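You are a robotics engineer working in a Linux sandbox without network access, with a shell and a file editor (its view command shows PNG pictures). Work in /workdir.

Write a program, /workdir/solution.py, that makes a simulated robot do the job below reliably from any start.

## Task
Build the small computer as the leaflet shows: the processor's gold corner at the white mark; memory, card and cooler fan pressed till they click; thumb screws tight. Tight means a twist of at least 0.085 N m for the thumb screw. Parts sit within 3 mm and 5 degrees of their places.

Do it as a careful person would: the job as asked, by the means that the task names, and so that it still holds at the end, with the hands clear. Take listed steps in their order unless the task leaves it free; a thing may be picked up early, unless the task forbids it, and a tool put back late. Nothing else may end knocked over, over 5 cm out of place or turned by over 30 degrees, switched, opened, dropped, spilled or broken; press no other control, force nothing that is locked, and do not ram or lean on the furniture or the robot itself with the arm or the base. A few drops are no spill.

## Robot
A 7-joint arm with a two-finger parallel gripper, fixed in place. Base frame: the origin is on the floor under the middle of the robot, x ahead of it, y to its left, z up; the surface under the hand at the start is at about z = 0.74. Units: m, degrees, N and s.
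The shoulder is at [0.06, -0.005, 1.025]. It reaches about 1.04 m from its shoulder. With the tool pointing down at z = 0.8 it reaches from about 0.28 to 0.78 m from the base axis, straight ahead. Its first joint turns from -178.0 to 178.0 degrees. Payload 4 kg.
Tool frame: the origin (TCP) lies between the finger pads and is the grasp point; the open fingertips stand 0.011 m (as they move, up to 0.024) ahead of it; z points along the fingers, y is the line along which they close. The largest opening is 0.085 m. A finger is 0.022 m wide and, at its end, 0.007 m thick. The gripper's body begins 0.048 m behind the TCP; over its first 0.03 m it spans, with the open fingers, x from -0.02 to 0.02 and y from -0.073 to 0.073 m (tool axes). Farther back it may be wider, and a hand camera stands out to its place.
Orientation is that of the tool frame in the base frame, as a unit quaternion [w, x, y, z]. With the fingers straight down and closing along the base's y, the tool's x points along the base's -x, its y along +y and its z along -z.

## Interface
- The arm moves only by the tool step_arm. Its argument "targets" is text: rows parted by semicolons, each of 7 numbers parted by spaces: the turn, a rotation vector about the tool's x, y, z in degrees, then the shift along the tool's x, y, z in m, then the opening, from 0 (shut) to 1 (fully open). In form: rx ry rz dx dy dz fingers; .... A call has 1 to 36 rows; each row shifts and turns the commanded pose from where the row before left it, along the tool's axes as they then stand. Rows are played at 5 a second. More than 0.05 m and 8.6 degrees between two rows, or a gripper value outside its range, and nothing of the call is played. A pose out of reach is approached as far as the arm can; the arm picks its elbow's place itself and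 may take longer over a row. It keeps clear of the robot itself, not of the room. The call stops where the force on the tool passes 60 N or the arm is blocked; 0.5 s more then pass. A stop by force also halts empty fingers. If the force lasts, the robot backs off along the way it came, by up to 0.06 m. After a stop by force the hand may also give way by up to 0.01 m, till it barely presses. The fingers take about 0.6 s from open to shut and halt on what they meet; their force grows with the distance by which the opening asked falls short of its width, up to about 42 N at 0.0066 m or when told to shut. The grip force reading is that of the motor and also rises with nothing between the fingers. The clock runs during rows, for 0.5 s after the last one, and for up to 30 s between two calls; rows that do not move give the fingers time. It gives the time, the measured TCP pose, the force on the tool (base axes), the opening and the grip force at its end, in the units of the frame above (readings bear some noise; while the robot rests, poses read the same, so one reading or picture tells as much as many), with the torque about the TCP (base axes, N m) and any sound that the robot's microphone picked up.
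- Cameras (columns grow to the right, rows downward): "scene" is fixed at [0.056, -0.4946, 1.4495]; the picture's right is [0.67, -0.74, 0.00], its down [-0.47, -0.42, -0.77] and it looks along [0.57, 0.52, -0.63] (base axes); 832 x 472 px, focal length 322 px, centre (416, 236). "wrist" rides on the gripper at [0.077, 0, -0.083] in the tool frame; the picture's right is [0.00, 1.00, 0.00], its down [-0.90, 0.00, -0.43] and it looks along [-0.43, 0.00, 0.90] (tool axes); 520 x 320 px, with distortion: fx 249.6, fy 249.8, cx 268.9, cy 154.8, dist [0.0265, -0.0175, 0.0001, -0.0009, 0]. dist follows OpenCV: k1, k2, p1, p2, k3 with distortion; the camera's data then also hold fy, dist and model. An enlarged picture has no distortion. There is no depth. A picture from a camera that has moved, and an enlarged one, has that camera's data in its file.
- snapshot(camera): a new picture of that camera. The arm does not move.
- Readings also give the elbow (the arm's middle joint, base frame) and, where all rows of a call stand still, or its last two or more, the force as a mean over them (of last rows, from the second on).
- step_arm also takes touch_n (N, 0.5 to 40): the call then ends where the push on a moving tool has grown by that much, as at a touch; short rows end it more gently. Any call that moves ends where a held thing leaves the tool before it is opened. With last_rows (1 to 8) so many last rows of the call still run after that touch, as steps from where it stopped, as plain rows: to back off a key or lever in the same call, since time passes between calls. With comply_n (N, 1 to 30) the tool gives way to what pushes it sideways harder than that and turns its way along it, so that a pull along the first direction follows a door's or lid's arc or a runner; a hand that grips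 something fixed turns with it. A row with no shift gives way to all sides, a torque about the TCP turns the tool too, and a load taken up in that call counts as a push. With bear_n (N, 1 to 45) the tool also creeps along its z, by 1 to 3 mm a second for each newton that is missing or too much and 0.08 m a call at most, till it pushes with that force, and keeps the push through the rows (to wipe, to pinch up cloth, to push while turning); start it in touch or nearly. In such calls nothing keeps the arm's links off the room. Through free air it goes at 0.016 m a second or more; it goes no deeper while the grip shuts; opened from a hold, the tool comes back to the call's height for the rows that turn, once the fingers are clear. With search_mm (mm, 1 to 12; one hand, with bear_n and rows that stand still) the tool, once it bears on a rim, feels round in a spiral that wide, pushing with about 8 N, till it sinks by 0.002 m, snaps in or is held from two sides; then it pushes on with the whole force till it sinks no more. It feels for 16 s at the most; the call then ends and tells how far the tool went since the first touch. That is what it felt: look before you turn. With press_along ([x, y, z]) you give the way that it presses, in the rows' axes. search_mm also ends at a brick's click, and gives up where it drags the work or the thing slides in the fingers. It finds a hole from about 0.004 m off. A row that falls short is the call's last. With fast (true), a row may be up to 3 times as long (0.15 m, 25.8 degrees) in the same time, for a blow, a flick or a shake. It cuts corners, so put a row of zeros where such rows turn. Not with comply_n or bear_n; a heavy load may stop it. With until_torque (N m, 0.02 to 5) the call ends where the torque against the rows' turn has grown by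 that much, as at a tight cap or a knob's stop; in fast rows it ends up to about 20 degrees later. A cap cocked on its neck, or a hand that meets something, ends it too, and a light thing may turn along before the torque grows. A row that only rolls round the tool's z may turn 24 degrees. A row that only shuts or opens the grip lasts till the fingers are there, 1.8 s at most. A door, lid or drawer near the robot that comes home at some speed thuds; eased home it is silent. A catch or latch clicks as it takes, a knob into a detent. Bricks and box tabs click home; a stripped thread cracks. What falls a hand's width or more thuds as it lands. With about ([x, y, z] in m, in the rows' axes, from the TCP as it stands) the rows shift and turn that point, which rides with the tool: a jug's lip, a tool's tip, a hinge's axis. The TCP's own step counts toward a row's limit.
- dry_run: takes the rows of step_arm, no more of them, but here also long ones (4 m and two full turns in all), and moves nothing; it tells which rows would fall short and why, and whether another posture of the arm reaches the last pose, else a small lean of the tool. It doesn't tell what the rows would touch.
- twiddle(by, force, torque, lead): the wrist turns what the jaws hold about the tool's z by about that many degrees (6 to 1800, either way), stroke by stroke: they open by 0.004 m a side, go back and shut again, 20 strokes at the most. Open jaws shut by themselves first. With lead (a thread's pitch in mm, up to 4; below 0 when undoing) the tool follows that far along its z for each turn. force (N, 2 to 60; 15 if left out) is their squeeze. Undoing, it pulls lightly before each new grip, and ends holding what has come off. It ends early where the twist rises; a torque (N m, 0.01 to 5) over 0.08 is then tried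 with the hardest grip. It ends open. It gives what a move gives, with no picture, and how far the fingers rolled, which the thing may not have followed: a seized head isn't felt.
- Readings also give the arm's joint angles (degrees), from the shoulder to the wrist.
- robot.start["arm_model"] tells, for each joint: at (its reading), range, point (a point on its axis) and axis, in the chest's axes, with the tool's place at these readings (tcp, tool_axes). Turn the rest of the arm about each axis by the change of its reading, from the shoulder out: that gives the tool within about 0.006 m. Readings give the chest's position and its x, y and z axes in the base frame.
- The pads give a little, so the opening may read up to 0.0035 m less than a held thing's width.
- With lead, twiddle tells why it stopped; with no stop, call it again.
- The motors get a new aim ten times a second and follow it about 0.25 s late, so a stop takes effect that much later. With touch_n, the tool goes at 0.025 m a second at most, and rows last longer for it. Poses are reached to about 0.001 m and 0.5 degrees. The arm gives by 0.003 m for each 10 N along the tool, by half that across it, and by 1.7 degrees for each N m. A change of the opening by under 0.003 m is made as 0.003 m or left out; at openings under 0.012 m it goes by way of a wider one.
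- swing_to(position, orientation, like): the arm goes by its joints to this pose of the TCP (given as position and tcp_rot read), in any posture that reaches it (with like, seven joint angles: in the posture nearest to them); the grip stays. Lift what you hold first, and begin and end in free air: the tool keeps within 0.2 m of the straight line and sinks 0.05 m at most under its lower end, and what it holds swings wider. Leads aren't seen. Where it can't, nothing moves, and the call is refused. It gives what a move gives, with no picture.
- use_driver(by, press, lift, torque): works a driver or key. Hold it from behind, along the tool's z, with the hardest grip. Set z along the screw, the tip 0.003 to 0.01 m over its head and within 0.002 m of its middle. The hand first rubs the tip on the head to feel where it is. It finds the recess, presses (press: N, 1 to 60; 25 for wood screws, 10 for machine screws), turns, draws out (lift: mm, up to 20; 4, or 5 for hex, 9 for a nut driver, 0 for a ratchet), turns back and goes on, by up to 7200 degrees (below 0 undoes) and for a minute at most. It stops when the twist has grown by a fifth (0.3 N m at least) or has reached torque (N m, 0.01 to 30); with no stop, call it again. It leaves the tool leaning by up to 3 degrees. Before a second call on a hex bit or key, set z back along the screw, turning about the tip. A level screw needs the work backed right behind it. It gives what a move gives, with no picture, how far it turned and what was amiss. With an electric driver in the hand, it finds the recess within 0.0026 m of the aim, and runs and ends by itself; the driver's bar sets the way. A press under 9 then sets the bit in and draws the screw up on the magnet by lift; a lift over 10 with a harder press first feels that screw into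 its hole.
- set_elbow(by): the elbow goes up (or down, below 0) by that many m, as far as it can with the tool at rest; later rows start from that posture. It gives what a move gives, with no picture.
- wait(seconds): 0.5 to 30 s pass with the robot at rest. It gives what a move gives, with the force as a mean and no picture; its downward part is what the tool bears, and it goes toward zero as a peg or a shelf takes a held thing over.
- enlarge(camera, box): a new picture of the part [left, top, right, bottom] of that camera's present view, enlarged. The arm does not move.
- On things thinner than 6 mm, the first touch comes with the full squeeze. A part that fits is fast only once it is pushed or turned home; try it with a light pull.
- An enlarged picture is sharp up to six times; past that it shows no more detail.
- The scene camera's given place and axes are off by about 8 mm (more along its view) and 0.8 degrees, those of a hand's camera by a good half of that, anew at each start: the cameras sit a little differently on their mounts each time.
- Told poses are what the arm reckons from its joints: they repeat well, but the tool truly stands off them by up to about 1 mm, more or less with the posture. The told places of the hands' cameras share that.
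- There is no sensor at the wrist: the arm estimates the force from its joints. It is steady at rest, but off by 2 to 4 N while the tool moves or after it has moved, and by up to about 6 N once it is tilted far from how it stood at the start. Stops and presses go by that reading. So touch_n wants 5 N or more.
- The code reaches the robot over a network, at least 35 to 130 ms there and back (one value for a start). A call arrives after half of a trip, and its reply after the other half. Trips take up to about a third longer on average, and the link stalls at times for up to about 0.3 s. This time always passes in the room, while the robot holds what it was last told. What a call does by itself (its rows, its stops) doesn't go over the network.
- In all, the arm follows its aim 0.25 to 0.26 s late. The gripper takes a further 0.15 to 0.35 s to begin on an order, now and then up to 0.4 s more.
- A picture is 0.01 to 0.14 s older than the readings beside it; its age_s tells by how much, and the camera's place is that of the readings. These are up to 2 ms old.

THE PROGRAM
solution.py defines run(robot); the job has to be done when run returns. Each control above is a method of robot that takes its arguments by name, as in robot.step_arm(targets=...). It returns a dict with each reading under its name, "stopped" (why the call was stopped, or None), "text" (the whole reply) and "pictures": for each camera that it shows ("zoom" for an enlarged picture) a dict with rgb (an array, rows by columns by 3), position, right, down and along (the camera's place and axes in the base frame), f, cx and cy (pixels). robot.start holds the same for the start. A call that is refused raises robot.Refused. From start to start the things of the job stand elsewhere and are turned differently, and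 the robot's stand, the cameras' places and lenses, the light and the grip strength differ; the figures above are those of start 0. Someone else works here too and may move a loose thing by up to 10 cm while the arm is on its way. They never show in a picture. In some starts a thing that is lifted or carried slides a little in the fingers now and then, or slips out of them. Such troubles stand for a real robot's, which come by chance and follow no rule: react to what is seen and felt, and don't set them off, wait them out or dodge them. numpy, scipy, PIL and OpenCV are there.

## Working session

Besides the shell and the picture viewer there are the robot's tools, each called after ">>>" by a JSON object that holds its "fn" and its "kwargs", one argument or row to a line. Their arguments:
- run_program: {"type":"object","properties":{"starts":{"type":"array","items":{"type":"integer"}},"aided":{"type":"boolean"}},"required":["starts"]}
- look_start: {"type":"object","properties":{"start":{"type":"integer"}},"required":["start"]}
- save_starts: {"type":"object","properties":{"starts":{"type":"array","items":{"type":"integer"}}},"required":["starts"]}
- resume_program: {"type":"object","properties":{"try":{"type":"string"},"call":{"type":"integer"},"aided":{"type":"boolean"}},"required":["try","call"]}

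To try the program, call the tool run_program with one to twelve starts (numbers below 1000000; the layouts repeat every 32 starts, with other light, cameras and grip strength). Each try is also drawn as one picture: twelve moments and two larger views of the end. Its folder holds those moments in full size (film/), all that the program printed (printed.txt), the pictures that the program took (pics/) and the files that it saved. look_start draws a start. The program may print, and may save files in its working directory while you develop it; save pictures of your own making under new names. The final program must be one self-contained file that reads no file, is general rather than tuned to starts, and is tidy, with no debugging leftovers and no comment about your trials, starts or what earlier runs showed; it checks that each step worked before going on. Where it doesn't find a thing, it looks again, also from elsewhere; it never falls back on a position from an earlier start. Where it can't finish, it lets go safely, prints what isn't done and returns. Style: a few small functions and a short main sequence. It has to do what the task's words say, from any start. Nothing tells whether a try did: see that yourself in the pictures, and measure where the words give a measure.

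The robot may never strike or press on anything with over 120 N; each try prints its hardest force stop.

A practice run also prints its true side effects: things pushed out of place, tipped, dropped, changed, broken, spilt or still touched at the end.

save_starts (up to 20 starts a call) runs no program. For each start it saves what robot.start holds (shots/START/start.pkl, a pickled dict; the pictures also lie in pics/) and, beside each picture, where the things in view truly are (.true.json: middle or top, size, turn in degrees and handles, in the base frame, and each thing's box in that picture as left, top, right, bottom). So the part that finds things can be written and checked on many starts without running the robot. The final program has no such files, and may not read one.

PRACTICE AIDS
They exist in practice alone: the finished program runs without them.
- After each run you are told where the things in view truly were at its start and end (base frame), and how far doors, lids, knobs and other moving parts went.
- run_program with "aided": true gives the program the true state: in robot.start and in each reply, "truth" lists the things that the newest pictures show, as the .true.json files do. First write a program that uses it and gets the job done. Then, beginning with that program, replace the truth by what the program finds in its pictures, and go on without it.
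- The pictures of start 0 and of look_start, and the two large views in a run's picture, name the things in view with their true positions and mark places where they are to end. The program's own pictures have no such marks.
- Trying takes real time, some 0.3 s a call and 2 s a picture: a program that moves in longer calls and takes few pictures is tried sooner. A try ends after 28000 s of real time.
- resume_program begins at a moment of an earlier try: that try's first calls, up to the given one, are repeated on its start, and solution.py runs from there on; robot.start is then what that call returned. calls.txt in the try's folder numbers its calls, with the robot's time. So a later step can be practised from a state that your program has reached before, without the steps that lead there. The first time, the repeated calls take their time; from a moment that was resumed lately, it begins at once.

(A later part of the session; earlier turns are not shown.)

>>> {"fn": "run_program", "kwargs": {
  "starts": [100,101,102,103,104,105,106,107]
}}

```text
start 100: the program ran to its end; ended at 1010 s after 421 calls; force stops 0; side effects: none; picture: runs/043_start100/film.png
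truly, at the start (base frame, m): small mainboard middle [0.331, 0.62, 0.768], turned -27.0 degrees; new processor middle [0.298, 0.346, 0.756], turned -68.0 degrees; small heatsink middle [0.219, 0.46, 0.757], turned 14.0 degrees; slim power unit middle [0.713, 0.279, 0.761], turned -45.0 degrees; twin drive cage middle [0.78, 0.214, 0.763], turned -64.0 degrees; small hard drive middle [0.818, 0.109, 0.78], turned -77.0 degrees; small hard drive middle [0.826, 0.076, 0.78], turned -77.0 degrees; white case fan middle [0.724, 0.011, 0.77], turned 121.0 degrees; thumb screw middle [0.378, 0.293, 0.763], turned -48.0 degrees; thumb screw middle [0.406, 0.262, 0.763], turned -48.0 degrees; thumb screw middle [0.435, 0.231, 0.763], turned -48.0 degrees; cooler fan middle [0.155, 0.556, 0.747], turned -159.0 degrees; blue memory module middle [0.592, 0.045, 0.76], turned -24.0 degrees; blue memory module middle [0.604, 0.074, 0.76], turned -24.0 degrees; network card middle [0.475, 0.127, 0.769], turned -70.0 degrees; screw stand middle [0.406, 0.262, 0.748], turned -48.0 degrees
truly, at the end (base frame, m): small mainboard middle [0.396, 0.397, 0.778], turned -32.0 degrees; small heatsink middle [0.219, 0.46, 0.757], turned 14.0 degrees; slim power unit middle [0.713, 0.279, 0.761], turned -45.0 degrees; twin drive cage middle [0.78, 0.214, 0.763], turned -64.0 degrees; small hard drive middle [0.818, 0.109, 0.78], turned -77.0 degrees; small hard drive middle [0.826, 0.076, 0.78], turned -77.0 degrees; white case fan middle [0.724, 0.011, 0.77], turned 121.0 degrees; thumb screw middle [0.29, 0.372, 0.784], turned -60.0 degrees; thumb screw middle [0.285, 0.447, 0.747], turned 24.0 degrees; thumb screw middle [0.435, 0.228, 0.763], turned -44.0 degrees; cooler fan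 middle [0.155, 0.556, 0.747], turned -159.0 degrees; blue memory module middle [0.592, 0.045, 0.76], turned -24.0 degrees; blue memory module middle [0.604, 0.074, 0.76], turned -24.0 degrees; network card middle [0.475, 0.127, 0.769], turned -70.0 degrees; small computer case middle [0.449, 0.353, 0.784], turned -32.0 degrees; screw stand middle [0.404, 0.257, 0.748], turned -44.0 degrees
Stopped at the thumb screw: the fingers met something.
Not done: thumb screw, thumb screw, processor, heatsink, cooler fan, card, memory, memory, power unit, cage, thumb screw, case fan, drive, drive

start 101: the program ran to its end; ended at 1581 s after 616 calls; force stops 0; side effects: none; picture: runs/043_start101/film.png
truly, at the start (base frame, m): small mainboard middle [0.293, 0.6, 0.768], turned -49.0 degrees; new processor middle [0.24, 0.268, 0.756], turned -42.0 degrees; small heatsink middle [0.222, 0.447, 0.757], turned 114.0 degrees; slim power unit middle [0.621, 0.174, 0.761], turned -45.0 degrees; twin drive cage middle [0.674, 0.114, 0.763], turned -35.0 degrees; small hard drive middle [0.749, 0.098, 0.78], turned -46.0 degrees; small hard drive middle [0.772, 0.074, 0.78], turned -46.0 degrees; white case fan middle [0.667, -0.09, 0.77], turned 133.0 degrees; thumb screw middle [0.332, 0.264, 0.763], turned -52.0 degrees; thumb screw middle [0.358, 0.231, 0.763], turned -52.0 degrees; thumb screw middle [0.384, 0.198, 0.763], turned -52.0 degrees; cooler fan middle [0.153, 0.519, 0.747], turned 158.0 degrees; blue memory module middle [0.514, 0.029, 0.76], turned -75.0 degrees; blue memory module middle [0.545, 0.037, 0.76], turned -75.0 degrees; network card middle [0.441, 0.126, 0.769], turned -47.0 degrees; processor rest middle [0.24, 0.268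, 0.747], turned -42.0 degrees
truly, at the end (base frame, m): small mainboard middle [0.427, 0.392, 0.77], turned -45.0 degrees; small heatsink middle [0.45, 0.395, 0.782], turned 135.0 degrees; slim power unit middle [0.57, 0.267, 0.769], turned -45.0 degrees; twin drive cage middle [0.521, 0.315, 0.779], turned -45.0 degrees; small hard drive middle [0.524, 0.336, 0.794], turned -45.0 degrees; small hard drive middle [0.541, 0.318, 0.794], turned -45.0 degrees; white case fan middle [0.449, 0.243, 0.778], turned -45.0 degrees; thumb screw middle [0.512, 0.368, 0.765], turned -60.0 degrees; thumb screw middle [0.318, 0.391, 0.765], turned -73.0 degrees; thumb screw middle [0.477, 0.271, 0.765], turned -58.0 degrees; cooler fan middle [0.45, 0.395, 0.801], turned 135.0 degrees; blue memory module middle [0.404, 0.361, 0.775], turned -45.0 degrees; blue memory module middle [0.389, 0.345, 0.775], turned -45.0 degrees; network card middle [0.41, 0.462, 0.784], turned -45.0 degrees; small computer case middle [0.468, 0.337, 0.775], turned -45.0 degrees; screw stand middle [0.359, 0.231, 0.748], turned -52.0 degrees

start 102: the program ran to its end; ended at 1520 s after 537 calls; force stops 0; side effects: none; picture: runs/043_start102/film.png
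truly, at the start (base frame, m): small mainboard middle [0.339, 0.532, 0.768], turned -53.0 degrees; new processor middle [0.288, 0.295, 0.756], turned -31.0 degrees; small heatsink middle [0.209, 0.414, 0.757], turned -51.0 degrees; slim power unit middle [0.67, 0.157, 0.761], turned -41.0 degrees; twin drive cage middle [0.84, 0.2, 0.763], turned 59.0 degrees; small hard drive middle [0.721, 0.052, 0.78], turned -51.0 degrees; small hard drive middle [0.742, 0.025, 0.78], turned -51.0 degrees; white case fan middle [0.679, -0.099, 0.77], turned -174.0 degrees; thumb screw middle [0.338, 0.222, 0.763], turned -32.0 degrees; thumb screw middle [0.373, 0.2, 0.763], turned -32.0 degrees; thumb screw middle [0.409, 0.177, 0.763], turned -32.0 degrees; cooler fan middle [0.142, 0.528, 0.747], turned 37.0 degrees; blue memory module middle [0.572, -0.019, 0.76], turned -76.0 degrees; blue memory module middle [0.603, -0.011, 0.76], turned -76.0 degrees; network card middle [0.457, 0.107, 0.769], turned -51.0 degrees; small computer case middle [0.504, 0.301, 0.775], turned -45.0 degrees
truly, at the end (base frame, m): small mainboard middle [0.462, 0.356, 0.77], turned -45.0 degrees; small heatsink middle [0.486, 0.359, 0.782], turned 135.0 degrees; slim power unit middle [0.605, 0.231, 0.769], turned -45.0 degrees; twin drive cage middle [0.556, 0.28, 0.779], turned -45.0 degrees; small hard drive middle [0.559, 0.3, 0.794], turned -45.0 degrees; small hard drive middle [0.576, 0.282, 0.794], turned -45.0 degrees; white case fan middle [0.484, 0.208, 0.778], turned -45.0 degrees; thumb screw middle [0.353, 0.356, 0.765], turned -43.0 degrees; thumb screw middle [0.548, 0.333, 0.765], turned -27.0 degrees; thumb screw middle [0.513, 0.236, 0.765], turned -28.0 degrees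; cooler fan middle [0.486, 0.359, 0.801], turned 45.0 degrees; blue memory module middle [0.44, 0.325, 0.775], turned -45.0 degrees; blue memory module middle [0.424, 0.309, 0.775], turned -45.0 degrees; network card middle [0.446, 0.426, 0.784], turned -45.0 degrees; small computer case middle [0.504, 0.301, 0.775], turned -45.0 degrees; card stand middle [0.458, 0.116, 0.746], turned 39.0 degrees

start 103: the program ran to its end; ended at 1532 s after 553 calls; force stops 0; side effects: none; picture: runs/043_start103/film.png
truly, at the start (base frame, m): small mainboard middle [0.289, 0.627, 0.768], turned -41.0 degrees; new processor middle [0.267, 0.325, 0.756], turned -59.0 degrees; small heatsink middle [0.262, 0.451, 0.757], turned 126.0 degrees; slim power unit middle [0.73, -0.054, 0.761], turned 173.0 degrees; twin drive cage middle [0.684, 0.193, 0.763], turned 115.0 degrees; small hard drive middle [0.821, 0.258, 0.78], turned -53.0 degrees; small hard drive middle [0.842, 0.231, 0.78], turned -53.0 degrees; white case fan middle [0.555, 0.016, 0.77], turned -29.0 degrees; thumb screw middle [0.353, 0.279, 0.763], turned -61.0 degrees; thumb screw middle [0.374, 0.243, 0.763], turned -61.0 degrees; thumb screw middle [0.394, 0.206, 0.763], turned -61.0 degrees; cooler fan middle [0.091, 0.518, 0.747], turned 79.0 degrees; blue memory module middle [0.59, 0.062, 0.76], turned -44.0 degrees; blue memory module middle [0.612, 0.085, 0.76], turned -44.0 degrees; network card middle [0.426, 0.15, 0.769], turned -43.0 degrees; memory stand middle [0.601, 0.074, 0.746], turned -44.0 degrees
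truly, at the end (base frame, m): small mainboard middle [0.462, 0.427, 0.77], turned -45.0 degrees; small heatsink middle [0.485, 0.43, 0.782], turned 135.0 degrees; slim power unit middle [0.605, 0.302, 0.769], turned -45.0 degrees; twin drive cage middle [0.556, 0.351, 0.779], turned -45.0 degrees; small hard drive middle [0.559, 0.372, 0.794], turned -45.0 degrees; small hard drive middle [0.576, 0.354, 0.794], turned -45.0 degrees; white case fan middle [0.484, 0.279, 0.778], turned -45.0 degrees; thumb screw middle [0.513, 0.306, 0.765], turned -59.0 degrees; thumb screw middle [0.548, 0.404, 0.765], turned -58.0 degrees; thumb screw middle [0.353, 0.427, 0.765], turned -66.0 degrees; cooler fan middle [0.485, 0.43, 0.801], turned 45.0 degrees; blue memory module middle [0.44, 0.396, 0.775], turned -45.0 degrees; blue memory module middle [0.424, 0.38, 0.775], turned -45.0 degrees; network card middle [0.445, 0.498, 0.784], turned -45.0 degrees; small computer case middle [0.504, 0.372, 0.775], turned -45.0 degrees; leaflet middle [0.677, 0.566, 0.873], turned -39.0 degrees

start 104: the program ran to its end; ended at 1550 s after 569 calls; force stops 1, the hardest at 60 N; side effects: none; picture: runs/043_start104/film.png
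truly, at the start (base frame, m): small mainboard middle [0.275, 0.62, 0.768], turned -33.0 degrees; new processor middle [0.324, 0.341, 0.756], turned -24.0 degrees; small heatsink middle [0.209, 0.422, 0.757], turned 13.0 degrees; slim power unit middle [0.689, 0.218, 0.761], turned -31.0 degrees; twin drive cage middle [0.845, 0.014, 0.763], turned 75.0 degrees; small hard drive middle [0.817, 0.196, 0.78], turned -55.0 degrees; small hard drive middle [0.836, 0.168, 0.78], turned -55.0 degrees; white case fan middle [0.727, 0.067, 0.77], turned 79.0 degrees; thumb screw middle [0.366, 0.235, 0.763], turned -44.0 degrees; thumb screw middle [0.396, 0.206, 0.763], turned -44.0 degrees; thumb screw middle [0.426, 0.177, 0.763], turned -44.0 degrees; cooler fan middle [0.149, 0.512, 0.747], turned -30.0 degrees; blue memory module middle [0.574, 0.049, 0.76], turned -41.0 degrees; blue memory module middle [0.595, 0.073, 0.76], turned -41.0 degrees; network card middle [0.491, 0.124, 0.769], turned -49.0 degrees; card stand middle [0.491, 0.134, 0.746], turned 41.0 degrees
truly, at the end (base frame, m): small mainboard middle [0.462, 0.427, 0.77], turned -45.0 degrees; small heatsink middle [0.485, 0.43, 0.782], turned 135.0 degrees; slim power unit middle [0.605, 0.303, 0.769], turned -45.0 degrees; twin drive cage middle [0.556, 0.351, 0.779], turned -45.0 degrees; small hard drive middle [0.56, 0.371, 0.794], turned -45.0 degrees; small hard drive middle [0.577, 0.354, 0.794], turned -45.0 degrees; white case fan middle [0.484, 0.279, 0.778], turned -45.0 degrees; thumb screw middle [0.353, 0.427, 0.765], turned -58.0 degrees; thumb screw middle [0.548, 0.404, 0.765], turned -62.0 degrees; thumb screw middle [0.513, 0.307, 0.765], turned -20.0 degrees; cooler fan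 middle [0.485, 0.43, 0.801], turned -45.0 degrees; blue memory module middle [0.44, 0.396, 0.776], turned -45.0 degrees; blue memory module middle [0.424, 0.381, 0.775], turned -45.0 degrees; network card middle [0.445, 0.498, 0.784], turned -45.0 degrees; small computer case middle [0.504, 0.372, 0.775], turned -45.0 degrees; screw stand middle [0.396, 0.206, 0.748], turned -44.0 degrees

start 105: the program ran to its end; ended at 1471 s after 536 calls; force stops 0; side effects: none; picture: runs/043_start105/film.png
truly, at the start (base frame, m): small mainboard middle [0.214, 0.666, 0.768], turned -43.0 degrees; new processor middle [0.209, 0.368, 0.756], turned -47.0 degrees; small heatsink middle [0.146, 0.527, 0.757], turned 49.0 degrees; slim power unit middle [0.693, 0.019, 0.761], turned -78.0 degrees; twin drive cage middle [0.67, 0.343, 0.763], turned -17.0 degrees; small hard drive middle [0.716, 0.215, 0.78], turned -43.0 degrees; small hard drive middle [0.741, 0.191, 0.78], turned -43.0 degrees; white case fan middle [0.798, 0.148, 0.77], turned -92.0 degrees; thumb screw middle [0.301, 0.365, 0.763], turned -57.0 degrees; thumb screw middle [0.323, 0.33, 0.763], turned -57.0 degrees; thumb screw middle [0.346, 0.295, 0.763], turned -57.0 degrees; cooler fan middle [0.046, 0.701, 0.747], turned -31.0 degrees; blue memory module middle [0.571, 0.198, 0.76], turned -8.0 degrees; blue memory module middle [0.576, 0.23, 0.76], turned -8.0 degrees; network card middle [0.409, 0.222, 0.769], turned -32.0 degrees; processor rest middle [0.209, 0.368, 0.747], turned -47.0 degrees
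truly, at the end (base frame, m): small mainboard middle [0.391, 0.498, 0.77], turned -45.0 degrees; small heatsink middle [0.414, 0.501, 0.782], turned 135.0 degrees; slim power unit middle [0.534, 0.373, 0.769], turned -45.0 degrees; twin drive cage middle [0.485, 0.421, 0.779], turned -45.0 degrees; small hard drive middle [0.488, 0.442, 0.794], turned -45.0 degrees; small hard drive middle [0.505, 0.424, 0.794], turned -45.0 degrees; white case fan middle [0.413, 0.349, 0.778], turned -45.0 degrees; thumb screw middle [0.442, 0.377, 0.765], turned -88.0 degrees; thumb screw middle [0.477, 0.474, 0.765], turned -97.0 degrees; thumb screw middle [0.282, 0.497, 0.765], turned -38.0 degrees; cooler fan middle [0.414, 0.501, 0.801], turned -45.0 degrees; blue memory module middle [0.368, 0.467, 0.775], turned -45.0 degrees; blue memory module middle [0.353, 0.451, 0.775], turned -45.0 degrees; network card middle [0.374, 0.568, 0.784], turned -45.0 degrees; small computer case middle [0.433, 0.443, 0.775], turned -45.0 degrees; screw stand middle [0.323, 0.33, 0.748], turned -57.0 degrees

start 106: the program ran to its end; ended at 1799 s after 659 calls; force stops 0; side effects: none; picture: runs/043_start106/film.png
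truly, at the start (base frame, m): small mainboard middle [0.28, 0.742, 0.768], turned -36.0 degrees; new processor middle [0.189, 0.495, 0.756], turned -20.0 degrees; small heatsink middle [0.137, 0.612, 0.757], turned 137.0 degrees; slim power unit middle [0.607, 0.382, 0.761], turned -41.0 degrees; twin drive cage middle [0.765, 0.371, 0.763], turned 119.0 degrees; small hard drive middle [0.675, 0.251, 0.78], turned -33.0 degrees; small hard drive middle [0.704, 0.233, 0.78], turned -33.0 degrees; white case fan middle [0.753, 0.161, 0.77], turned -152.0 degrees; thumb screw middle [0.274, 0.455, 0.763], turned -44.0 degrees; thumb screw middle [0.304, 0.426, 0.763], turned -44.0 degrees; thumb screw middle [0.334, 0.397, 0.763], turned -44.0 degrees; cooler fan middle [0.045, 0.695, 0.747], turned 152.0 degrees; blue memory module middle [0.461, 0.213, 0.76], turned -76.0 degrees; blue memory module middle [0.492, 0.221, 0.76], turned -76.0 degrees; network card middle [0.38, 0.329, 0.769], turned -63.0 degrees; screw stand middle [0.304, 0.426, 0.748], turned -44.0 degrees
truly, at the end (base frame, m): small mainboard middle [0.392, 0.568, 0.77], turned -45.0 degrees; small heatsink middle [0.415, 0.571, 0.782], turned 135.0 degrees; slim power unit middle [0.534, 0.444, 0.769], turned -45.0 degrees; twin drive cage middle [0.485, 0.492, 0.779], turned -45.0 degrees; small hard drive middle [0.489, 0.513, 0.794], turned -45.0 degrees; small hard drive middle [0.505, 0.495, 0.794], turned -45.0 degrees; white case fan middle [0.415, 0.42, 0.778], turned -45.0 degrees; thumb screw middle [0.442, 0.448, 0.765], turned -85.0 degrees; thumb screw middle [0.477, 0.545, 0.765], turned -76.0 degrees; thumb screw middle [0.283, 0.568, 0.765], turned -35.0 degrees; cooler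 fan middle [0.415, 0.571, 0.801], turned 135.0 degrees; blue memory module middle [0.369, 0.537, 0.775], turned -45.0 degrees; blue memory module middle [0.354, 0.522, 0.775], turned -45.0 degrees; network card middle [0.375, 0.639, 0.784], turned -45.0 degrees; small computer case middle [0.433, 0.513, 0.775], turned -45.0 degrees; card stand middle [0.383, 0.338, 0.746], turned 27.0 degrees

start 107: the program ran to its end; ended at 1819 s after 715 calls; force stops 0; side effects: none; picture: runs/043_start107/film.png
truly, at the start (base frame, m): small mainboard middle [0.643, 0.428, 0.768], turned -85.0 degrees; new processor middle [0.471, 0.298, 0.756], turned -64.0 degrees; small heatsink middle [0.48, 0.443, 0.757], turned 163.0 degrees; slim power unit middle [0.67, -0.053, 0.761], turned -85.0 degrees; twin drive cage middle [0.652, -0.162, 0.763], turned -90.0 degrees; small hard drive middle [0.712, -0.232, 0.78], turned -76.0 degrees; small hard drive middle [0.72, -0.265, 0.78], turned -76.0 degrees; white case fan middle [0.587, -0.286, 0.77], turned -94.0 degrees; thumb screw middle [0.46, 0.199, 0.763], turned -93.0 degrees; thumb screw middle [0.458, 0.157, 0.763], turned -93.0 degrees; thumb screw middle [0.457, 0.115, 0.763], turned -93.0 degrees; cooler fan middle [0.495, 0.528, 0.747], turned -89.0 degrees; blue memory module middle [0.462, -0.094, 0.76], turned -102.0 degrees; blue memory module middle [0.493, -0.101, 0.76], turned -102.0 degrees; network card middle [0.42, 0.045, 0.769], turned -128.0 degrees; memory stand middle [0.478, -0.098, 0.746], turned -102.0 degrees
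truly, at the end (base frame, m): small mainboard middle [0.628, 0.225, 0.77], turned -90.0 degrees; small heatsink middle [0.647, 0.211, 0.782], turned -90.0 degrees; slim power unit middle [0.641, 0.036, 0.769], turned -90.0 degrees; twin drive cage middle [0.641, 0.104, 0.779], turned -90.0 degrees; small hard drive middle [0.658, 0.116, 0.794], turned -90.0 degrees; small hard drive middle [0.657, 0.092, 0.794], turned -90.0 degrees; white case fan middle [0.54, 0.103, 0.778], turned -90.0 degrees; thumb screw middle [0.579, 0.104, 0.765], turned -128.0 degrees; thumb screw middle [0.673, 0.148, 0.765], turned -154.0 degrees; thumb screw middle [0.552, 0.302, 0.765], turned -99.0 degrees; cooler fan middle [0.647, 0.211, 0.801], turned -180.0 degrees; blue memory module middle [0.59, 0.219, 0.775], turned -90.0 degrees; blue memory module middle [0.569, 0.219, 0.775], turned -90.0 degrees; network card middle [0.666, 0.287, 0.784], turned -90.0 degrees; small computer case middle [0.619, 0.156, 0.775], turned -90.0 degrees; screw stand middle [0.459, 0.157, 0.748], turned -92.0 degrees
```

View /workdir/runs/043_start100/film.png

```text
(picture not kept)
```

```bash
cd /workdir; cp solution.py tmp/final_043.py; ls runs/043_start100 | head; ls runs/043_start100/pics | wc -l; sed -n 55,140p runs/043_start100/calls.txt | cut -c1-200
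```

```text
calls.txt
film
film.png
pics
printed.txt
solution.py
316
55 87.0 s enlarge
56 87.1 s enlarge
57 91.8 s enlarge
58 93.2 s step_arm
59 94.4 s step_arm
60 95.5 s step_arm
61 96.7 s step_arm
62 100.3 s step_arm
63 101.8 s step_arm
64 103.8 s step_arm
65 105.6 s step_arm
66 105.6 s enlarge
67 105.8 s enlarge
68 105.9 s enlarge
69 106.0 s enlarge
70 111.3 s step_arm
71 111.4 s enlarge
72 116.3 s step_arm
73 116.4 s enlarge
74 117.6 s step_arm
75 120.4 s step_arm
76 121.5 s step_arm
77 122.7 s step_arm
78 124.4 s step_arm
79 126.6 s step_arm
80 129.9 s step_arm
81 130.0 s enlarge
82 130.0 s enlarge
83 130.1 s enlarge
84 131.2 s enlarge
85 132.9 s step_arm
86 134.0 s step_arm
87 135.2 s step_arm
88 138.0 s step_arm
89 139.8 s step_arm
90 141.9 s step_arm
91 143.5 s step_arm
92 211.3 s twiddle
93 212.8 s step_arm
94 214.8 s step_arm
95 216.3 s step_arm
96 218.3 s step_arm
97 219.8 s step_arm
98 224.8 s step_arm
99 224.8 s enlarge
100 225.9 s step_arm
101 228.1 s step_arm
102 228.2 s enlarge
103 231.1 s step_arm
104 231.2 s enlarge
105 234.1 s step_arm
106 234.2 s enlarge
107 236.9 s step_arm
108 237.0 s enlarge
109 249.4 s step_arm
110 252.2 s step_arm
111 252.2 s enlarge
112 255.2 s step_arm
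113 255.2 s enlarge
114 258.3 s step_arm
115 258.4 s enlarge
116 261.1 s step_arm
117 261.2 s enlarge
118 272.6 s step_arm
119 272.7 s enlarge
120 274.0 s step_arm
121 276.5 s step_arm
122 277.7 s step_arm
123 279.4 s step_arm
124 281.6 s step_arm
125 284.7 s step_arm
126 286.5 s step_arm
127 288.1 s step_arm
128 290.0 s step_arm
129 291.5 s step_arm
130 295.3 s step_arm
131 295.4 s enlarge
132 296.8 s step_arm
133 299.0 s step_arm
134 299.0 s enlarge
135 302.2 s step_arm
136 302.3 s enlarge
137 306.2 s step_arm
138 306.3 s enlarge
139 309.1 s step_arm
140 309.1 s enlarge
```

```bash
cd /workdir && cat src/i_steps.py | cut -c1-190
```

```text
# ---------------------------------------------------------------- picking and placing

TIGHT_TORQUE, LAST_TORQUE = 0.12, 0.16


def headroom(tool, solids, pose):
    """How far the tool has to rise for its fingers to be over a part."""
    return extent(solids, pose)[1, 2] - extent(pads(0), tool)[0, 2]


def backed(tool, length):
    """The tool, drawn up by this length so that its pads slide past what is between them."""
    way = [0, 0, 1] - tool[2, 1] * tool[:3, 1]
    return frame(*length * way / norm(way)) @ tool


def approach(bench, lot, seat, plan):
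    """Hovers over a part and measures it from there."""
    arm, solids, pose = bench.arm, lot.kind.solids, lot.pose @ seat
    tool = pose @ plan.hold @ frame(z=-RUN_IN)
    tool = backed(tool, max(headroom(tool, solids, pose) + 5, 0))
    arm.opening = plan.opening + 20
    bench.travel(raised(tool, max(20, TABLE_Z + 105 - tool[2, 3])), rest=4)
    picture = arm.look(corners(solids, pose), 12)
    picture.blockers += bench.things(but=lot)
    shift, turn = 1.5 if lot.loose else 3, 2 * (lot.name != "thumb screw" or abs(pose[2, 2]) < 0.99)
    seen, match = fit([picture], solids, pose, [shift, shift, 0.3, 0, 0, turn], [(lot.solids(but=seat), lot.pose)])
    if match < (0.2 if lot.loose else 0.35):
        raise Trouble("it is not where it was")
    arm.opening = min(plan.opening, plan.width + 3.6) if plan.depth < 5 else plan.opening
    arm.move(raised(seen @ inv(pose) @ tool, 10))
    return seen, seen @ inv(pose) @ tool


def take(bench, lot, seat, plan):
    """Closes the fingers on a part. For a shallow hold they feel for the depth; that and a rough one are squeezed gently."""
    arm, shallow, hold = bench.arm, plan.depth < 5, plan.hold
    pose, above = approach(bench, lot, seat, plan)
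    tool = pose @ hold
    arm.go(above, backed(tool @ frame(z=4 - RUN_IN), 4), backed(tool, 4) if shallow else tool @ frame(z=-4), pace=5.0, touch_n=8)
    if arm.stopped:
        raise Trouble("the fingers met something")
    if shallow:
        arm.align(backed(tool, 4))
        arm.shift((tool - backed(tool, 12))[:3, 3], 0.8, touch_n=5)
    if not shallow or arm.tool[2, 3] < tool[2, 3] - 3:
        arm.align(tool)
        hold = hold @ frame(*offsets(inv(tool) @ arm.tool) * [1, 0, 1, 0, 1, 0])
    note("felt", offsets(inv(tool) @ arm.tool))  #D
    arm.grip(max(plan.width - plan.slack - 2.2, 0) if shallow or plan.slack else 0)
    if not -3 - plan.slack < arm.width - plan.width < 2 or arm.width < 0.3 or arm.squeeze < 3:
        raise Trouble("the fingers did not close on it")
    lot.give_up(seat)
    bench.load, bench.gripped, bench.held, bench.doubtful = lot.kind.solids, inv(hold), inv(hold), lot.loose
    width = arm.width
    arm.shift([0, 0, 25], 4.0, touch_n=20)
    if arm.stopped or arm.width < width - 2.5 - plan.slack:
        set_down(bench, 28)
        raise Trouble("it does not come up as it should")


def drag(bench, lot, seat):
    """Draws a part to a freer spot with the shut fingertips pressed on it."""
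    arm = bench.arm
    bench.lost = lot.give_up(seat)
    tool, shift = plan_drag(bench, lot, seat)
    arm.opening = 0
    bench.travel(raised(tool, 20), rest=4)
    arm.shift([0, 0, -50], 2.5, touch_n=7)
    arm.shift([0, 0, -6], 2.0)
    arm.shift(shift, 5.0, touch_n=15)
    bench.lost = frame(*shift) @ bench.lost
    arm.shift([0, 0, 40], 8.0)


def closeups(arm, solids, pose, margin):
    """A picture of a part as a whole, and one of each of its ends."""
    whole = arm.look(corners(solids, pose), margin)
    points = moved(pose, outline(whole, solids, pose).points)
    if not len(points):
        return [whole]
    rows = whole.pixels(moved(inv(whole.pose), points))[:, 1]
    ends = np.sort(rows)[[len(rows) // 12, -1 - len(rows) // 12]]
    return [whole, *(arm.look(points[abs(rows - end) <= 0.25 * np.ptp(ends)], margin) for end in ends)]


def measure_held(bench):
    """Corrects the pose of the part in the hand. Only a clear gain counts as a slide or a turn in the fingers."""
    arm, solids, around = bench.arm, bench.load, bench.things()[:-1]
    pictures = closeups(arm, solids, arm.tool @ bench.held, 45)
    pose = arm.tool @ bench.gripped
    pivot = frame(*moved(arm.tool, [0, 0, fingertip(arm.width) - 6]), rz=yaw_of(arm.tool @ frame(rz=90)) + 90)
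    best, match = fit(pictures, solids, pose, [1.2, 0.6, 0, 0, 0, 0.3], around, pivot)
    guesses = [(raised(pose, -3), [1.2, 0.6, 5, 0, 0, 0.3], 0.1), (raised(arm.tool @ bench.held, -2), [3, 0.6, 5, 0, 5, 0.3], 0.17)]
    if bench.doubtful:
        guesses = [(pose, [2, 0.6, 0, 0, 4, 1], 0.04), *guesses, (arm.tool @ bench.held, [6, 0.6, 6, 1, 12, 2], 0.12)]
    for guess, spread, gain in guesses:
        other, better = fit(pictures, solids, guess, spread, around, pivot)
        if better > match + gain and np.abs(offsets(inv(best) @ other)).max() > 1.5:
            best, match = other, better
    note("held", offsets(inv(pivot) @ best @ inv(pose) @ pivot), match)  #D
    if match < 0.2:
        raise Trouble("it does not sit in the hand as it should")
    bench.held = inv(arm.tool) @ best


def measure_host(bench, step, part):
    """Corrects the pose of the step's host by a picture, in which the part is passed over; gives the height that it shows."""
    lot = step.host if isinstance(step.host, Lot) else None
    solids, pose = (lot.solids(), lot.pose) if lot else (bench.assembly(), bench.case)
    picture = bench.arm.look(corners([box(-90, 90, -90, 90, 0, 1, GREY)], frame(*bench.goal(step)[:3, 3], rz=yaw_of(pose))))
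    picture.blockers += [(KINDS[step.name].solids, part)] + (bench.things(but=lot) if lot else [])
    seen, match = refit([picture], solids, raised(pose, 0.5))
    if len(outline(picture, solids, seen).points) < (40 if lot else 150):
        return 0.0
    if match < 0.35:
        raise Trouble("its place is not where it was")
    level = raised(seen, pose[2, 3] - seen[2, 3])
    if lot:
        lot.pose = level
    else:
        bench.case = level
    for index, (name, solids, place) in enumerate(bench.built):
        if name == step.host == "cage":
            cage, match = fit([picture], solids, seen @ place, [1, 1, 0, 0, 0, 0.5])
            bench.built[index] = name, solids, inv(seen) @ cage if match > 0.5 else place
    return seen[2, 3] - pose[2, 3]


def height_over(bench, step):
    """How far the held part's middle is over its place."""
    return moved(bench.arm.tool @ bench.held - bench.goal(step), middle_of(bench.load))[2]


def has_entered(bench, step, unloaded):
    """Whether the lowered part is in its place. One that has to click is pressed first, and has to give way where it is snug."""
    arm, height = bench.arm, height_over(bench, step)
    if step.fastening == "click" and height < step.seated + step.snug:
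        arm.press(30, unloaded, bench.held[:3, 3], bench.goal(step)[:3, 3])
        note("then", offsets(inv(bench.goal(step)) @ arm.tool @ bench.held))  #D
    if height_over(bench, step) > min(step.seated, height - step.snug + 2):
        return arm.clicked
    return not step.fastening or arm.clicked or arm.is_caught()


def lower(bench, step, feel_round):
    """Lowers the held part by feel; tells whether it went into its place."""
    arm = bench.arm
    arm.clicked, unloaded = False, arm.force
    arm.shift([0, 0, -height_over(bench, step) - 2.5], 1.2, rest=2, touch_n=7)
    note("depth", offsets(inv(bench.goal(step)) @ arm.tool @ bench.held))  #D
    entered = has_entered(bench, step, unloaded)
    if entered or not feel_round:
        return entered
    arm.play([STILL] * 4, bear_n=10, search_mm=3, press_along=(-arm.tool[2, :3]).tolist())
    arm.shift(0.5 * (arm.force - unloaded) * (not arm.stopped), 3.0, rest=2)
    note("searched", offsets(inv(bench.goal(step)) @ arm.tool @ bench.held))  #D
    if isinstance(step.host, Lot):
        measure_held(bench)
    return has_entered(bench, step, unloaded)


def insert(bench, step):
    """Carries the held part to its place and puts it in, with a new look and a little farther off at each attempt."""
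    arm, plain_attempts = bench.arm, 5 if isinstance(step.host, Lot) else 0
    bench.travel(raised(bench.goal(step) @ inv(bench.held), step.entry + 20), rest=4)
    for attempt in range(-plain_attempts, 7):
        measure_held(bench)
        measure_host(bench, step, arm.tool @ bench.held)
        count = attempt + plain_attempts if attempt < 0 else max(attempt - 1, 0)
        nudge = moved(frame(rz=137.5 * count), [0.5 * np.sqrt(count), 0, step.entry + 3])
        arm.align(frame(*nudge) @ bench.goal(step) @ inv(bench.held))
        if lower(bench, step, attempt >= 0):
            return
        arm.shift([0, 0, 8], 4.0)
        arm.move(raised(bench.goal(step) @ inv(bench.held), step.entry + 20), pace=5.0, rest=4)
    raise Trouble("it does not go into its place")


def release(bench, spare):
    """Opens the fingers a little and draws clear of the part, which counts as lost till it is noted somewhere."""
    arm, solids = bench.arm, bench.load
    bench.lost, bench.load = arm.tool @ bench.held, []
    arm.grip(max(arm.width + spare + 0.5, 13))
    tool = arm.tool @ frame(z=-RUN_IN)
    arm.go(tool, raised(tool, max(headroom(tool, solids, bench.lost) + 6, 0)), pace=5.0, rest=1)


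def set_down(bench, depth):
    """Lowers the held part, by this depth at most, till it rests on something, and lets go of it."""
    arm = bench.arm
    depth = min(depth, extent(CAMERAS + gripper(arm.width), arm.tool)[0, 2] - TABLE_Z)
    arm.shift([0, 0, -depth], 2.5, touch_n=7)
    release(bench, 8.0)


def put_down(bench, step):
    """Sets the held part down, to look at it and take it again from there."""
    if on_table(step):
        bench.travel(raised(bench.goal(step) @ inv(bench.held), 20), rest=4)
        set_down(bench, 45)
    else:
        insert(bench, step)
        release(bench, 8.0)


def tighten(bench, slide):
    """Turns a thumb screw till it is tight, and then a little more; the hand first goes after one that has slid down in it."""
    arm = bench.arm
    if slide > 1.5:
        arm.call("twiddle", by=270, force=15, torque=TIGHT_TORQUE, lead=1.0)
        arm.shift([0, 0, -slide], 3.0)
    for _ in range(6):
        arm.call("twiddle", by=1800, force=15, torque=TIGHT_TORQUE, lead=1.0)
        if arm.stopped:
            break
    if "torque asked" not in str(arm.stopped):
        return False
    arm.call("twiddle", by=90, force=15, torque=LAST_TORQUE, lead=1.0)
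    return True


def press_from_above(bench, step):
    """Presses on the top of a part with the shut fingertips till it clicks."""
    arm, pose = bench.arm, bench.goal(step)
    spot = moved(pose, [0, 0, extent(KINDS[step.name].solids)[1, 2]])
    heading = min((heading_of(arm.tool) + turn for turn in (90, -90)), key=lambda h: abs(wrapped(h - bearing(spot))))
    top = hand_pose(spot, heading) @ frame(z=-fingertip(0))
    arm.opening = 0
    arm.move(raised(top, 30))
    for _ in range(2):
        arm.align(raised(top, 8))
        unloaded = arm.force
        arm.shift([0, 0, -12], 1.2, rest=2, touch_n=6)
        note("top", offsets(inv(top) @ arm.tool))  #D
        arm.press(54, unloaded, [0, 0, fingertip(0)], spot)
        note("top", offsets(inv(top) @ arm.tool), arm.clicked)  #D
        arm.shift([0, 0, 25], 5.0)
        if arm.clicked:
            return
    raise Trouble("it does not click")


def straighten(bench, step, opening):
    """Closes the fingertips once more on a part that a press from above may have left leaning in its slot."""
    arm, tool = bench.arm, bench.goal(step) @ inv(bench.gripped)
    tool = backed(tool, headroom(tool, KINDS[step.name].solids, bench.goal(step)) - 8)
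    arm.opening = opening
    arm.move(raised(tool @ frame(z=-RUN_IN), 15))
    arm.go(tool @ frame(z=-RUN_IN), tool, pace=5.0, touch_n=8)
    if not arm.stopped:
        arm.align(tool)
        arm.grip(0)
    arm.grip(opening)
    arm.move(tool @ frame(z=-RUN_IN), pace=5.0, rest=1)


def check(bench, step):
    """Looks whether a part sits in its place, and notes it as built."""
    arm, solids = bench.arm, KINDS[step.name].solids
    arm.opening = FULL_OPENING
    arm.go(raised(arm.tool, 45), rest=4)
    height = 0.0
    with suppress(Trouble):
        height = measure_host(bench, step, bench.goal(step))
    goal, case = raised(bench.goal(step), height), raised(bench.case, height)
    pictures, around = closeups(arm, solids, goal, 30), [(bench.assembly(), case)]
    pose, match = fit(pictures, solids, goal, [1.5, 1.5, 0, 0, 0, 1], around)
    askew, better = fit(pictures, solids, raised(goal, 3), [4, 4, 6, 4, 4, 3], around)
    note("result", offsets(inv(goal) @ pose), match, "askew", offsets(inv(goal) @ askew), better)  #D
    unseated = step.entry < 20 and better > match + 0.3 and norm((askew - goal)[:3, 3]) > 3
    if not step.fastening and (match < 0.25 or unseated):
        raise Trouble("it does not sit in its place")
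    bench.built.append((step.name, solids, inv(case) @ pose))
    bench.lost = None


def build_in(bench, step):
    """Puts the held part in its place, fastens it and checks it."""
    arm = bench.arm
    insert(bench, step)
    tight = step.fastening != "screw" or tighten(bench, (bench.held - bench.gripped)[2, 3])
    release(bench, 0.0 if step.fastening == "screw" else 4.0)
    if not tight:
        raise Trouble("it does not get tight")
    if step.fastening == "click" and not arm.clicked:
        opening = arm.opening
        press_from_above(bench, step)
        with suppress(Trouble):
            straighten(bench, step, opening)
    check(bench, step)


def let_go(bench):
    """Leaves the hand empty and clear of things; a part in it is set down as it hangs, if possible on a free spot."""
    arm = bench.arm
    if bench.load:
        low, high = extent(bench.load, arm.tool @ bench.held)
        middle = np.r_[(low + high)[:2] / 2, low[2] - 50]
        for spot in free_spots(bench, norm(high - low) / 2, middle, 1):
            arm.go(*bench.route(frame(*spot, rz=bearing(spot) - bearing(middle)) @ frame(*-middle) @ arm.tool))
        set_down(bench, 200)
    else:
        arm.grip(max(arm.width + 5, 13))
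        arm.shift(-RUN_IN * arm.tool[:3, 2], 5.0)
    arm.shift([0, 0, 30], 8.0)


def is_home(bench, step, pose):
    """Whether a part that was found in this pose needs nothing more."""
    solids, goal = KINDS[step.name].solids, bench.goal(step)
    gaps = [norm(corners(solids, pose @ turn) - corners(solids, goal), axis=1).max() for turn in turns_of(step.name)]
    return not step.fastening and min(gaps) < step.seated - 1.5


def move_part(bench, step, moves):
    """Moves the step's part once: into its place, or where it can be held better. Tells whether it is in its place."""
    lot = locate(bench, step.name)
    seat = min(lot.seats, key=lambda seat: norm((lot.pose @ seat)[:3, 3] - SHOULDER))
    if lot.loose and is_home(bench, step, lot.pose @ seat):
        bench.built.append((step.name, lot.kind.solids, inv(bench.case) @ lot.give_up(seat)))
        return True
    plan = plan_move(bench, step, lot, seat, moves)
    if plan.step is None:
        drag(bench, lot, seat)
        return False
    try:
        take(bench, lot, seat, plan)
    except Trouble:
        bench.failed_holds.append(lot.pose @ seat @ plan.hold)
        if not bench.load and bench.lost is None:
            if lot.loose or lot.missed:
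                bench.lost = lot.give_up(seat)
            lot.missed = not lot.missed
        raise
    if isinstance(plan.step.host, Lot):
        put_down(bench, plan.step)
        return False
    try:
        build_in(bench, plan.step)
    except Trouble as trouble:
        if bench.load and not isinstance(trouble, Slipped):
            put_down(bench, plan_rest(bench, step, lot, seat, plan.hold))
        raise
    return True


def install(bench, step):
    """Works on a step till it is done, starting afresh after each trouble."""
    troubles, moves, clear = [], 0, True
    while len(troubles) < 10 and moves < 14:
        try:
            if not clear:
                let_go(bench)
                find_case_again(bench)
            if move_part(bench, step, moves):
                return
            moves, clear = moves + 1, True
        except Trouble as trouble:
            note("TROUBLE", repr(trouble), "call", _L["n"])  #D
            troubles.append(trouble)
            clear = False
            if bench.load and isinstance(trouble, Slipped):
                bench.lost, bench.load = bench.arm.tool @ bench.held, []
    with suppress(Trouble):
        let_go(bench)
    raise Trouble("no hold leads to its place" if clear else troubles[-1])


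def prepare(robot):
    arm = Arm(robot)
    bench = Bench(arm, calibrate_camera(arm, find_case(arm)))
    survey(bench)
    return bench


def run(robot):
    done = 0
    try:
        bench = prepare(robot)
        for step in STEPS:
            install(bench, step)
            done += 1
        bench.arm.shift([0, 0, 80], 20.0)
    except Trouble as trouble:
        if done < len(STEPS):
            print("Stopped at the %s: %s." % (STEPS[done].name, trouble))
            print("Not done:", ", ".join(step.name for step in STEPS[done:]))
```

```bash
cd /workdir && cat dev/wrap.py | cut -c1-260 | head -120
```

```text
# ======== DEV ONLY ========
import os, sys, time, pickle, traceback, inspect as _insp, json
np.set_printoptions(suppress=True, linewidth=220, precision=2)
cv2.setNumThreads(1)
_L = {'f': None, 'n': 0, 'pic': 0, 'truth': {}, 't': 0}
_dbg = []
def note(*a):
    if _L['f'] is None: _L['f'] = open('log.txt', 'w')
    print(*[np.round(x, 2) if isinstance(x, (float, np.ndarray, np.floating)) else x for x in a], file=_L['f'], flush=True)
_fit = fit
def fit(pictures, solids, pose, spread, around=(), pivot=None):
    t = time.process_time(); q, m = _fit(pictures, solids, pose, spread, around, pivot); who = _insp.stack(0)[1].function
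    if who.startswith('<'): who = _insp.stack(0)[2].function
    if who == 'refit': who = _insp.stack(0)[3].function + ('*' if spread[0] > 10 else '')
    _L['pic'] += 1
    if who != 'best_pose': note('   fit#%d' % _L['pic'], who, 'd', offsets(inv(pose) @ q), 'm', m, 'cpu %.1f' % (time.process_time() - t))
    if who not in ('survey', 'confirm', 'sight_pads', 'best_pose'):
        ims, pks = [], []; tup = lambda S: [tuple(s) for s in S]
        for p in pictures:
            l = outline(p, solids, q, around, 6); im = p.rgb[..., ::-1].astype(np.uint8).copy()
            if len(l.points):
                uv = p.pixels(moved(inv(p.pose) @ q, l.points)); g, w = edge_gaps(l, uv, 1.2)
                for u, k in zip(uv, w): cv2.circle(im, (int(u[0] * 16), int(u[1] * 16)), 13, (0, 255, 0) if k > .4 else (255, 0, 255), -1, cv2.LINE_AA, 4)
            ims.append(cv2.resize(im, (520, 320))); pk = dict(p.__dict__); pk['rgb'] = p.rgb.astype(np.uint8); pk['blockers'] = [(tup(S), w) for S, w in p.blockers]; pks.append(pk)
        os.makedirs('fits', exist_ok=True); cv2.imwrite('fits/%03d.jpg' % _L['pic'], np.hstack(ims))
        pickle.dump((pks, tup(solids), pose, spread, [(tup(S), w) for S, w in around], q, m), open('fits/%03d.pkl' % _L['pic'], 'wb'))
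    return q, m
_ce = colour_errors
def colour_errors(*a):
    e = _ce(*a); note('   colour_errors', e); return e
_pg = plan_move
def plan_move(bench, step, lot, seat, moves):
    t = time.process_time(); p = _pg(bench, step, lot, seat, moves)
    if p.step is None: note('   plan NONE'); return p
    h = p.step.host
    note('   plan', h if isinstance(h, str) else ('STAND' if h.stand else 'TABLE', p.step.place[2, :3].round(1)), 'hold', p.hold[:3, 3], p.hold[:3, 2], 'lean %.0f %.0f' % (lean_of(lot.pose @ seat @ p.hold), lean_of(bench.goal(p.step) @ p.hold)), np.array(p[3:]
NAMES={'mainboard':'small mainboard','power unit':'slim power unit','memory':'blue memory module','thumb screw':'thumb screw','cooler fan':'cooler fan','processor':'new processor','cage':'twin drive cage','drive':'small hard drive','card':'network card','heats
def _pk(p):
    d = dict(p.__dict__); d['rgb'] = p.rgb.astype(np.uint8); d['blockers'] = [([tuple(s) for s in S], w) for S, w in p.blockers]; return d
def _true(name, near):
    for n in sorted(_L['truth'], reverse=True)[:6]:
        c = [t for t in _L['truth'][n] if t['name'] == NAMES[name]]
        if c: return sorted(c, key=lambda t: (t['tilt'] < 5 and any(norm(1000 * np.array(t['centre']) - q) < 6 for q in _L.get('known', ())), norm(1000 * np.array(t['centre'][:2]) - near[:2])))[0]
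def _draw(p, solids, q, around=()):
    l = outline(p, solids, q, around, 5); im = p.rgb[..., ::-1].astype(np.uint8).copy()
    if len(l.points):
        uv = p.pixels(moved(inv(p.pose) @ q, l.points)); g, w = edge_gaps(l, uv, 1.2)
        for u, k in zip(uv, w): cv2.circle(im, (int(u[0] * 16), int(u[1] * 16)), 13, (0, 255, 0) if k > .4 else (255, 0, 255), -1, cv2.LINE_AA, 4)
    return cv2.resize(im, (520, 320))
def _dump(bench, name, wide, close, pose, match):
    S = KINDS[name].solids; c = moved(pose, extent(S).mean(0)); _L['dump'] = _L.get('dump', 0) + 1; t = _true(name, c)
    note('   FOUND', _L['dump'], name, moved(inv(bench.case), c).round(0), 'up', pose[2, :3].round(2), 'm', match, t and ('true off', (1000 * np.array(t['centre']) - c).round(1), 'tilt', t['tilt'], round(np.degrees(np.arccos(pose[2, 2]))), 'yaw', t['yaw'], rou
    cv2.imwrite('found%02d.jpg' % _L['dump'], np.hstack([_draw(p, S, pose, bench.things()[:-1]) for p in close[:2]]))
    pickle.dump(dict(name=name, lost=bench.lost, wide=[_pk(p) for p in wide], near=[_pk(p) for p in close], truth=t, case=bench.case, pose=pose, things=[([tuple(s) for s in S], w) for S, w in bench.things()]), open('lost%02d.pkl' % _L['dump'], 'wb'))
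_fl = find_lost
def find_lost(bench, name):
    _save(bench, _L['k'] - 1, 'find%02d.pkl' % (_L.get('dump', 0) + 1)); note('   SEARCH', _L.get('dump', 0) + 1, 'after call', _L['n']); return _fl(bench, name)
class Spy:
    def __init__(s, robot): s.robot = robot; s.start = robot.start; s.Refused = robot.Refused
    def __getattr__(s, name):
        def call(**k):
            who = [f.function for f in _insp.stack(0)[2:8]]
            r = getattr(s.robot, name)(**k); _L['n'] += 1
            for t in r.get('truth') or []: _L['truth'].setdefault(_L['n'], []).append({a: b for a, b in t.items() if 'box' not in a})
            if 'position' in r:
                _L['t'] = r.get('time', _L['t']); extra = {a: b for a, b in k.items() if a not in ('targets', 'position', 'orientation', 'like', 'press_along')}
                odd = [l for l in r['text'].split('\n') if not l.split(':')[0] in ('time', 'position', 'tcp_rot', 'wrist_force', 'moment', 'gripper_width', 'grasp_force', 'joint angles', 'elbow', 'chest position', 'chest axes')]
                note('  c%d' % _L['n'], '%.0fs' % _L['t'], name if name != 'step_arm' else '<'.join(w for w in who[1:4]), len(k.get('targets', '').split(';')), extra or '', 1000 * np.array(r['position']), 'F', r['wrist_force'], 'M', r['moment'], 'w %.1f' % (10
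            return r
        return call
def _save(bench, k, file=None):
    a = bench.arm
    pickle.dump(dict(k=k, n=_L['n'], camera=a.camera, mount=a.mount, lens=a.lens, opening=a.opening,
                     bench={key: v for key, v in bench.__dict__.items() if key not in ('arm', 'built', 'lots', 'load')}, lots=[(l.name, l.pose, l.seats, not l.loose) for l in bench.lots], built=[(n, p) for n, _, p in bench.built]), open(file or 'state%02d.pkl'
_prepare, _install = prepare, install
def prepare(robot):
    if CFG.get('resume'):
        st = pickle.load(open(CFG['resume'], 'rb')); a = Arm.__new__(Arm); a.robot, a.clicked = robot, False
        a.read(robot.wait(seconds=0.5)); a.camera, a.mount, a.lens, a.opening = st['camera'], st['mount'], st['lens'], st['opening']
        bench = Bench(a, None); bench.lots = []
        for n, p, seats, kit in st['lots']: l = Lot(n, p, None if kit or 'lost' not in st['bench'] else seats); l.seats = seats; bench.lots.append(l)
        bench.__dict__.update(st['bench']); bench.case[2, 3] = FLOOR_Z; bench.built = [(n, CASE if n == 'case' else KINDS[n].solids, p) for n, p in st['built']]
        _L['n'] += st['n']; del STEPS[:st['k']]; _L['k'] = st['k']
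    else:
        bench = _prepare(robot); _L['k'] = 0
        note('mount', offsets(bench.arm.mount), 'case', offsets(bench.case), 'leaflet', offsets(inv(bench.case) @ bench.leaflet))
        for l in bench.lots: note('  lot', l.name, None if l.pose is None else offsets(l.pose)[[0, 1, 5]])
    if 'count' in CFG: del STEPS[CFG['count']:]
    return bench
def install(bench, step):
    if _L['k'] in CFG.get('skip', ()): _L['k'] += 1; return
    _L['name'] = step.name; _save(bench, _L['k']); note('== step', _L['k'], step.name, 'after call', _L['n'], 'cpu %.0f' % time.process_time()); _L['k'] += 1
    r = _install(bench, step); _save(bench, _L['k']); return r
_run = run
def run(robot):
    t = time.time(); note('keys', list(robot.start))
    try: _run(Spy(robot))
    except Exception as e:
        note(traceback.format_exc()); print('EXC', repr(e), 'step', _L.get('k'))
    note('END real %.0f cpu %.0f' % (time.time() - t, time.process_time())); pickle.dump(_L['truth'], open('truth.pkl', 'wb'))
```

```bash
cd /workdir && cat > solution.py <<'EOF'
def run(robot):
    print(robot.start["text"])
    r = robot.snapshot(camera="wrist")
    for t in r.get("truth") or []:
        if "screw" in t["name"] or "case" in t["name"]: print(t["name"], t["centre"], t["yaw"], t["tilt"])
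    r = robot.twiddle(by=1800, force=15, torque=0.12, lead=1.0)
    print(r["text"])
    r = robot.twiddle(by=1800, force=15, torque=0.12, lead=1.0)
    print(r["text"])
EOF
grep -h "twiddle" runs/042_start*/log.txt runs/034_start*/log.txt | sed 's/.*g [0-9.]* //' | sed 's/[0-9.]\+/N/g' | cut -c1-260 | sort | uniq -c | sort -rn | head
```

```text
     22 jN,N [N, -N]  mean force: [N, N, -N] | fingers rolled: N | strokes: N
     20 jN,N [N, -N]  mean force: [-N, N, N] | fingers rolled: N | strokes: N
     19 jN,N [N, -N]  mean force: [N, N, N] | fingers rolled: N | strokes: N
     19 jN,N [N, -N]  mean force: [N, -N, -N] | fingers rolled: N | strokes: N
     17 jN,N [N, -N] STOP the twist at the wrist rose to the torque asked for mean force: [N, N, -N] | fingers rolled: N | strokes: N | stopped: the twist at the wrist rose to the torque asked for
     17 jN,N [N, -N]  mean force: [-N, N, -N] | fingers rolled: N | strokes: N
     16 jN,N [N, -N] STOP the twist at the wrist rose to the torque asked for mean force: [N, -N, N] | fingers rolled: N | strokes: N | stopped: the twist at the wrist rose to the torque asked for
     16 jN,N [N, -N] STOP the twist at the wrist rose to the torque asked for mean force: [-N, N, -N] | fingers rolled: N | strokes: N | stopped: the twist at the wrist rose to the torque asked for
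     16 jN,N [N, -N]  mean force: [N, -N, N] | fingers rolled: N | strokes: N
     14 jN,N [N, -N] STOP the twist at the wrist rose to the torque asked for mean force: [-N, -N, -N] | fingers rolled: N | strokes: N | stopped: the twist at the wrist rose to the torque asked for
```

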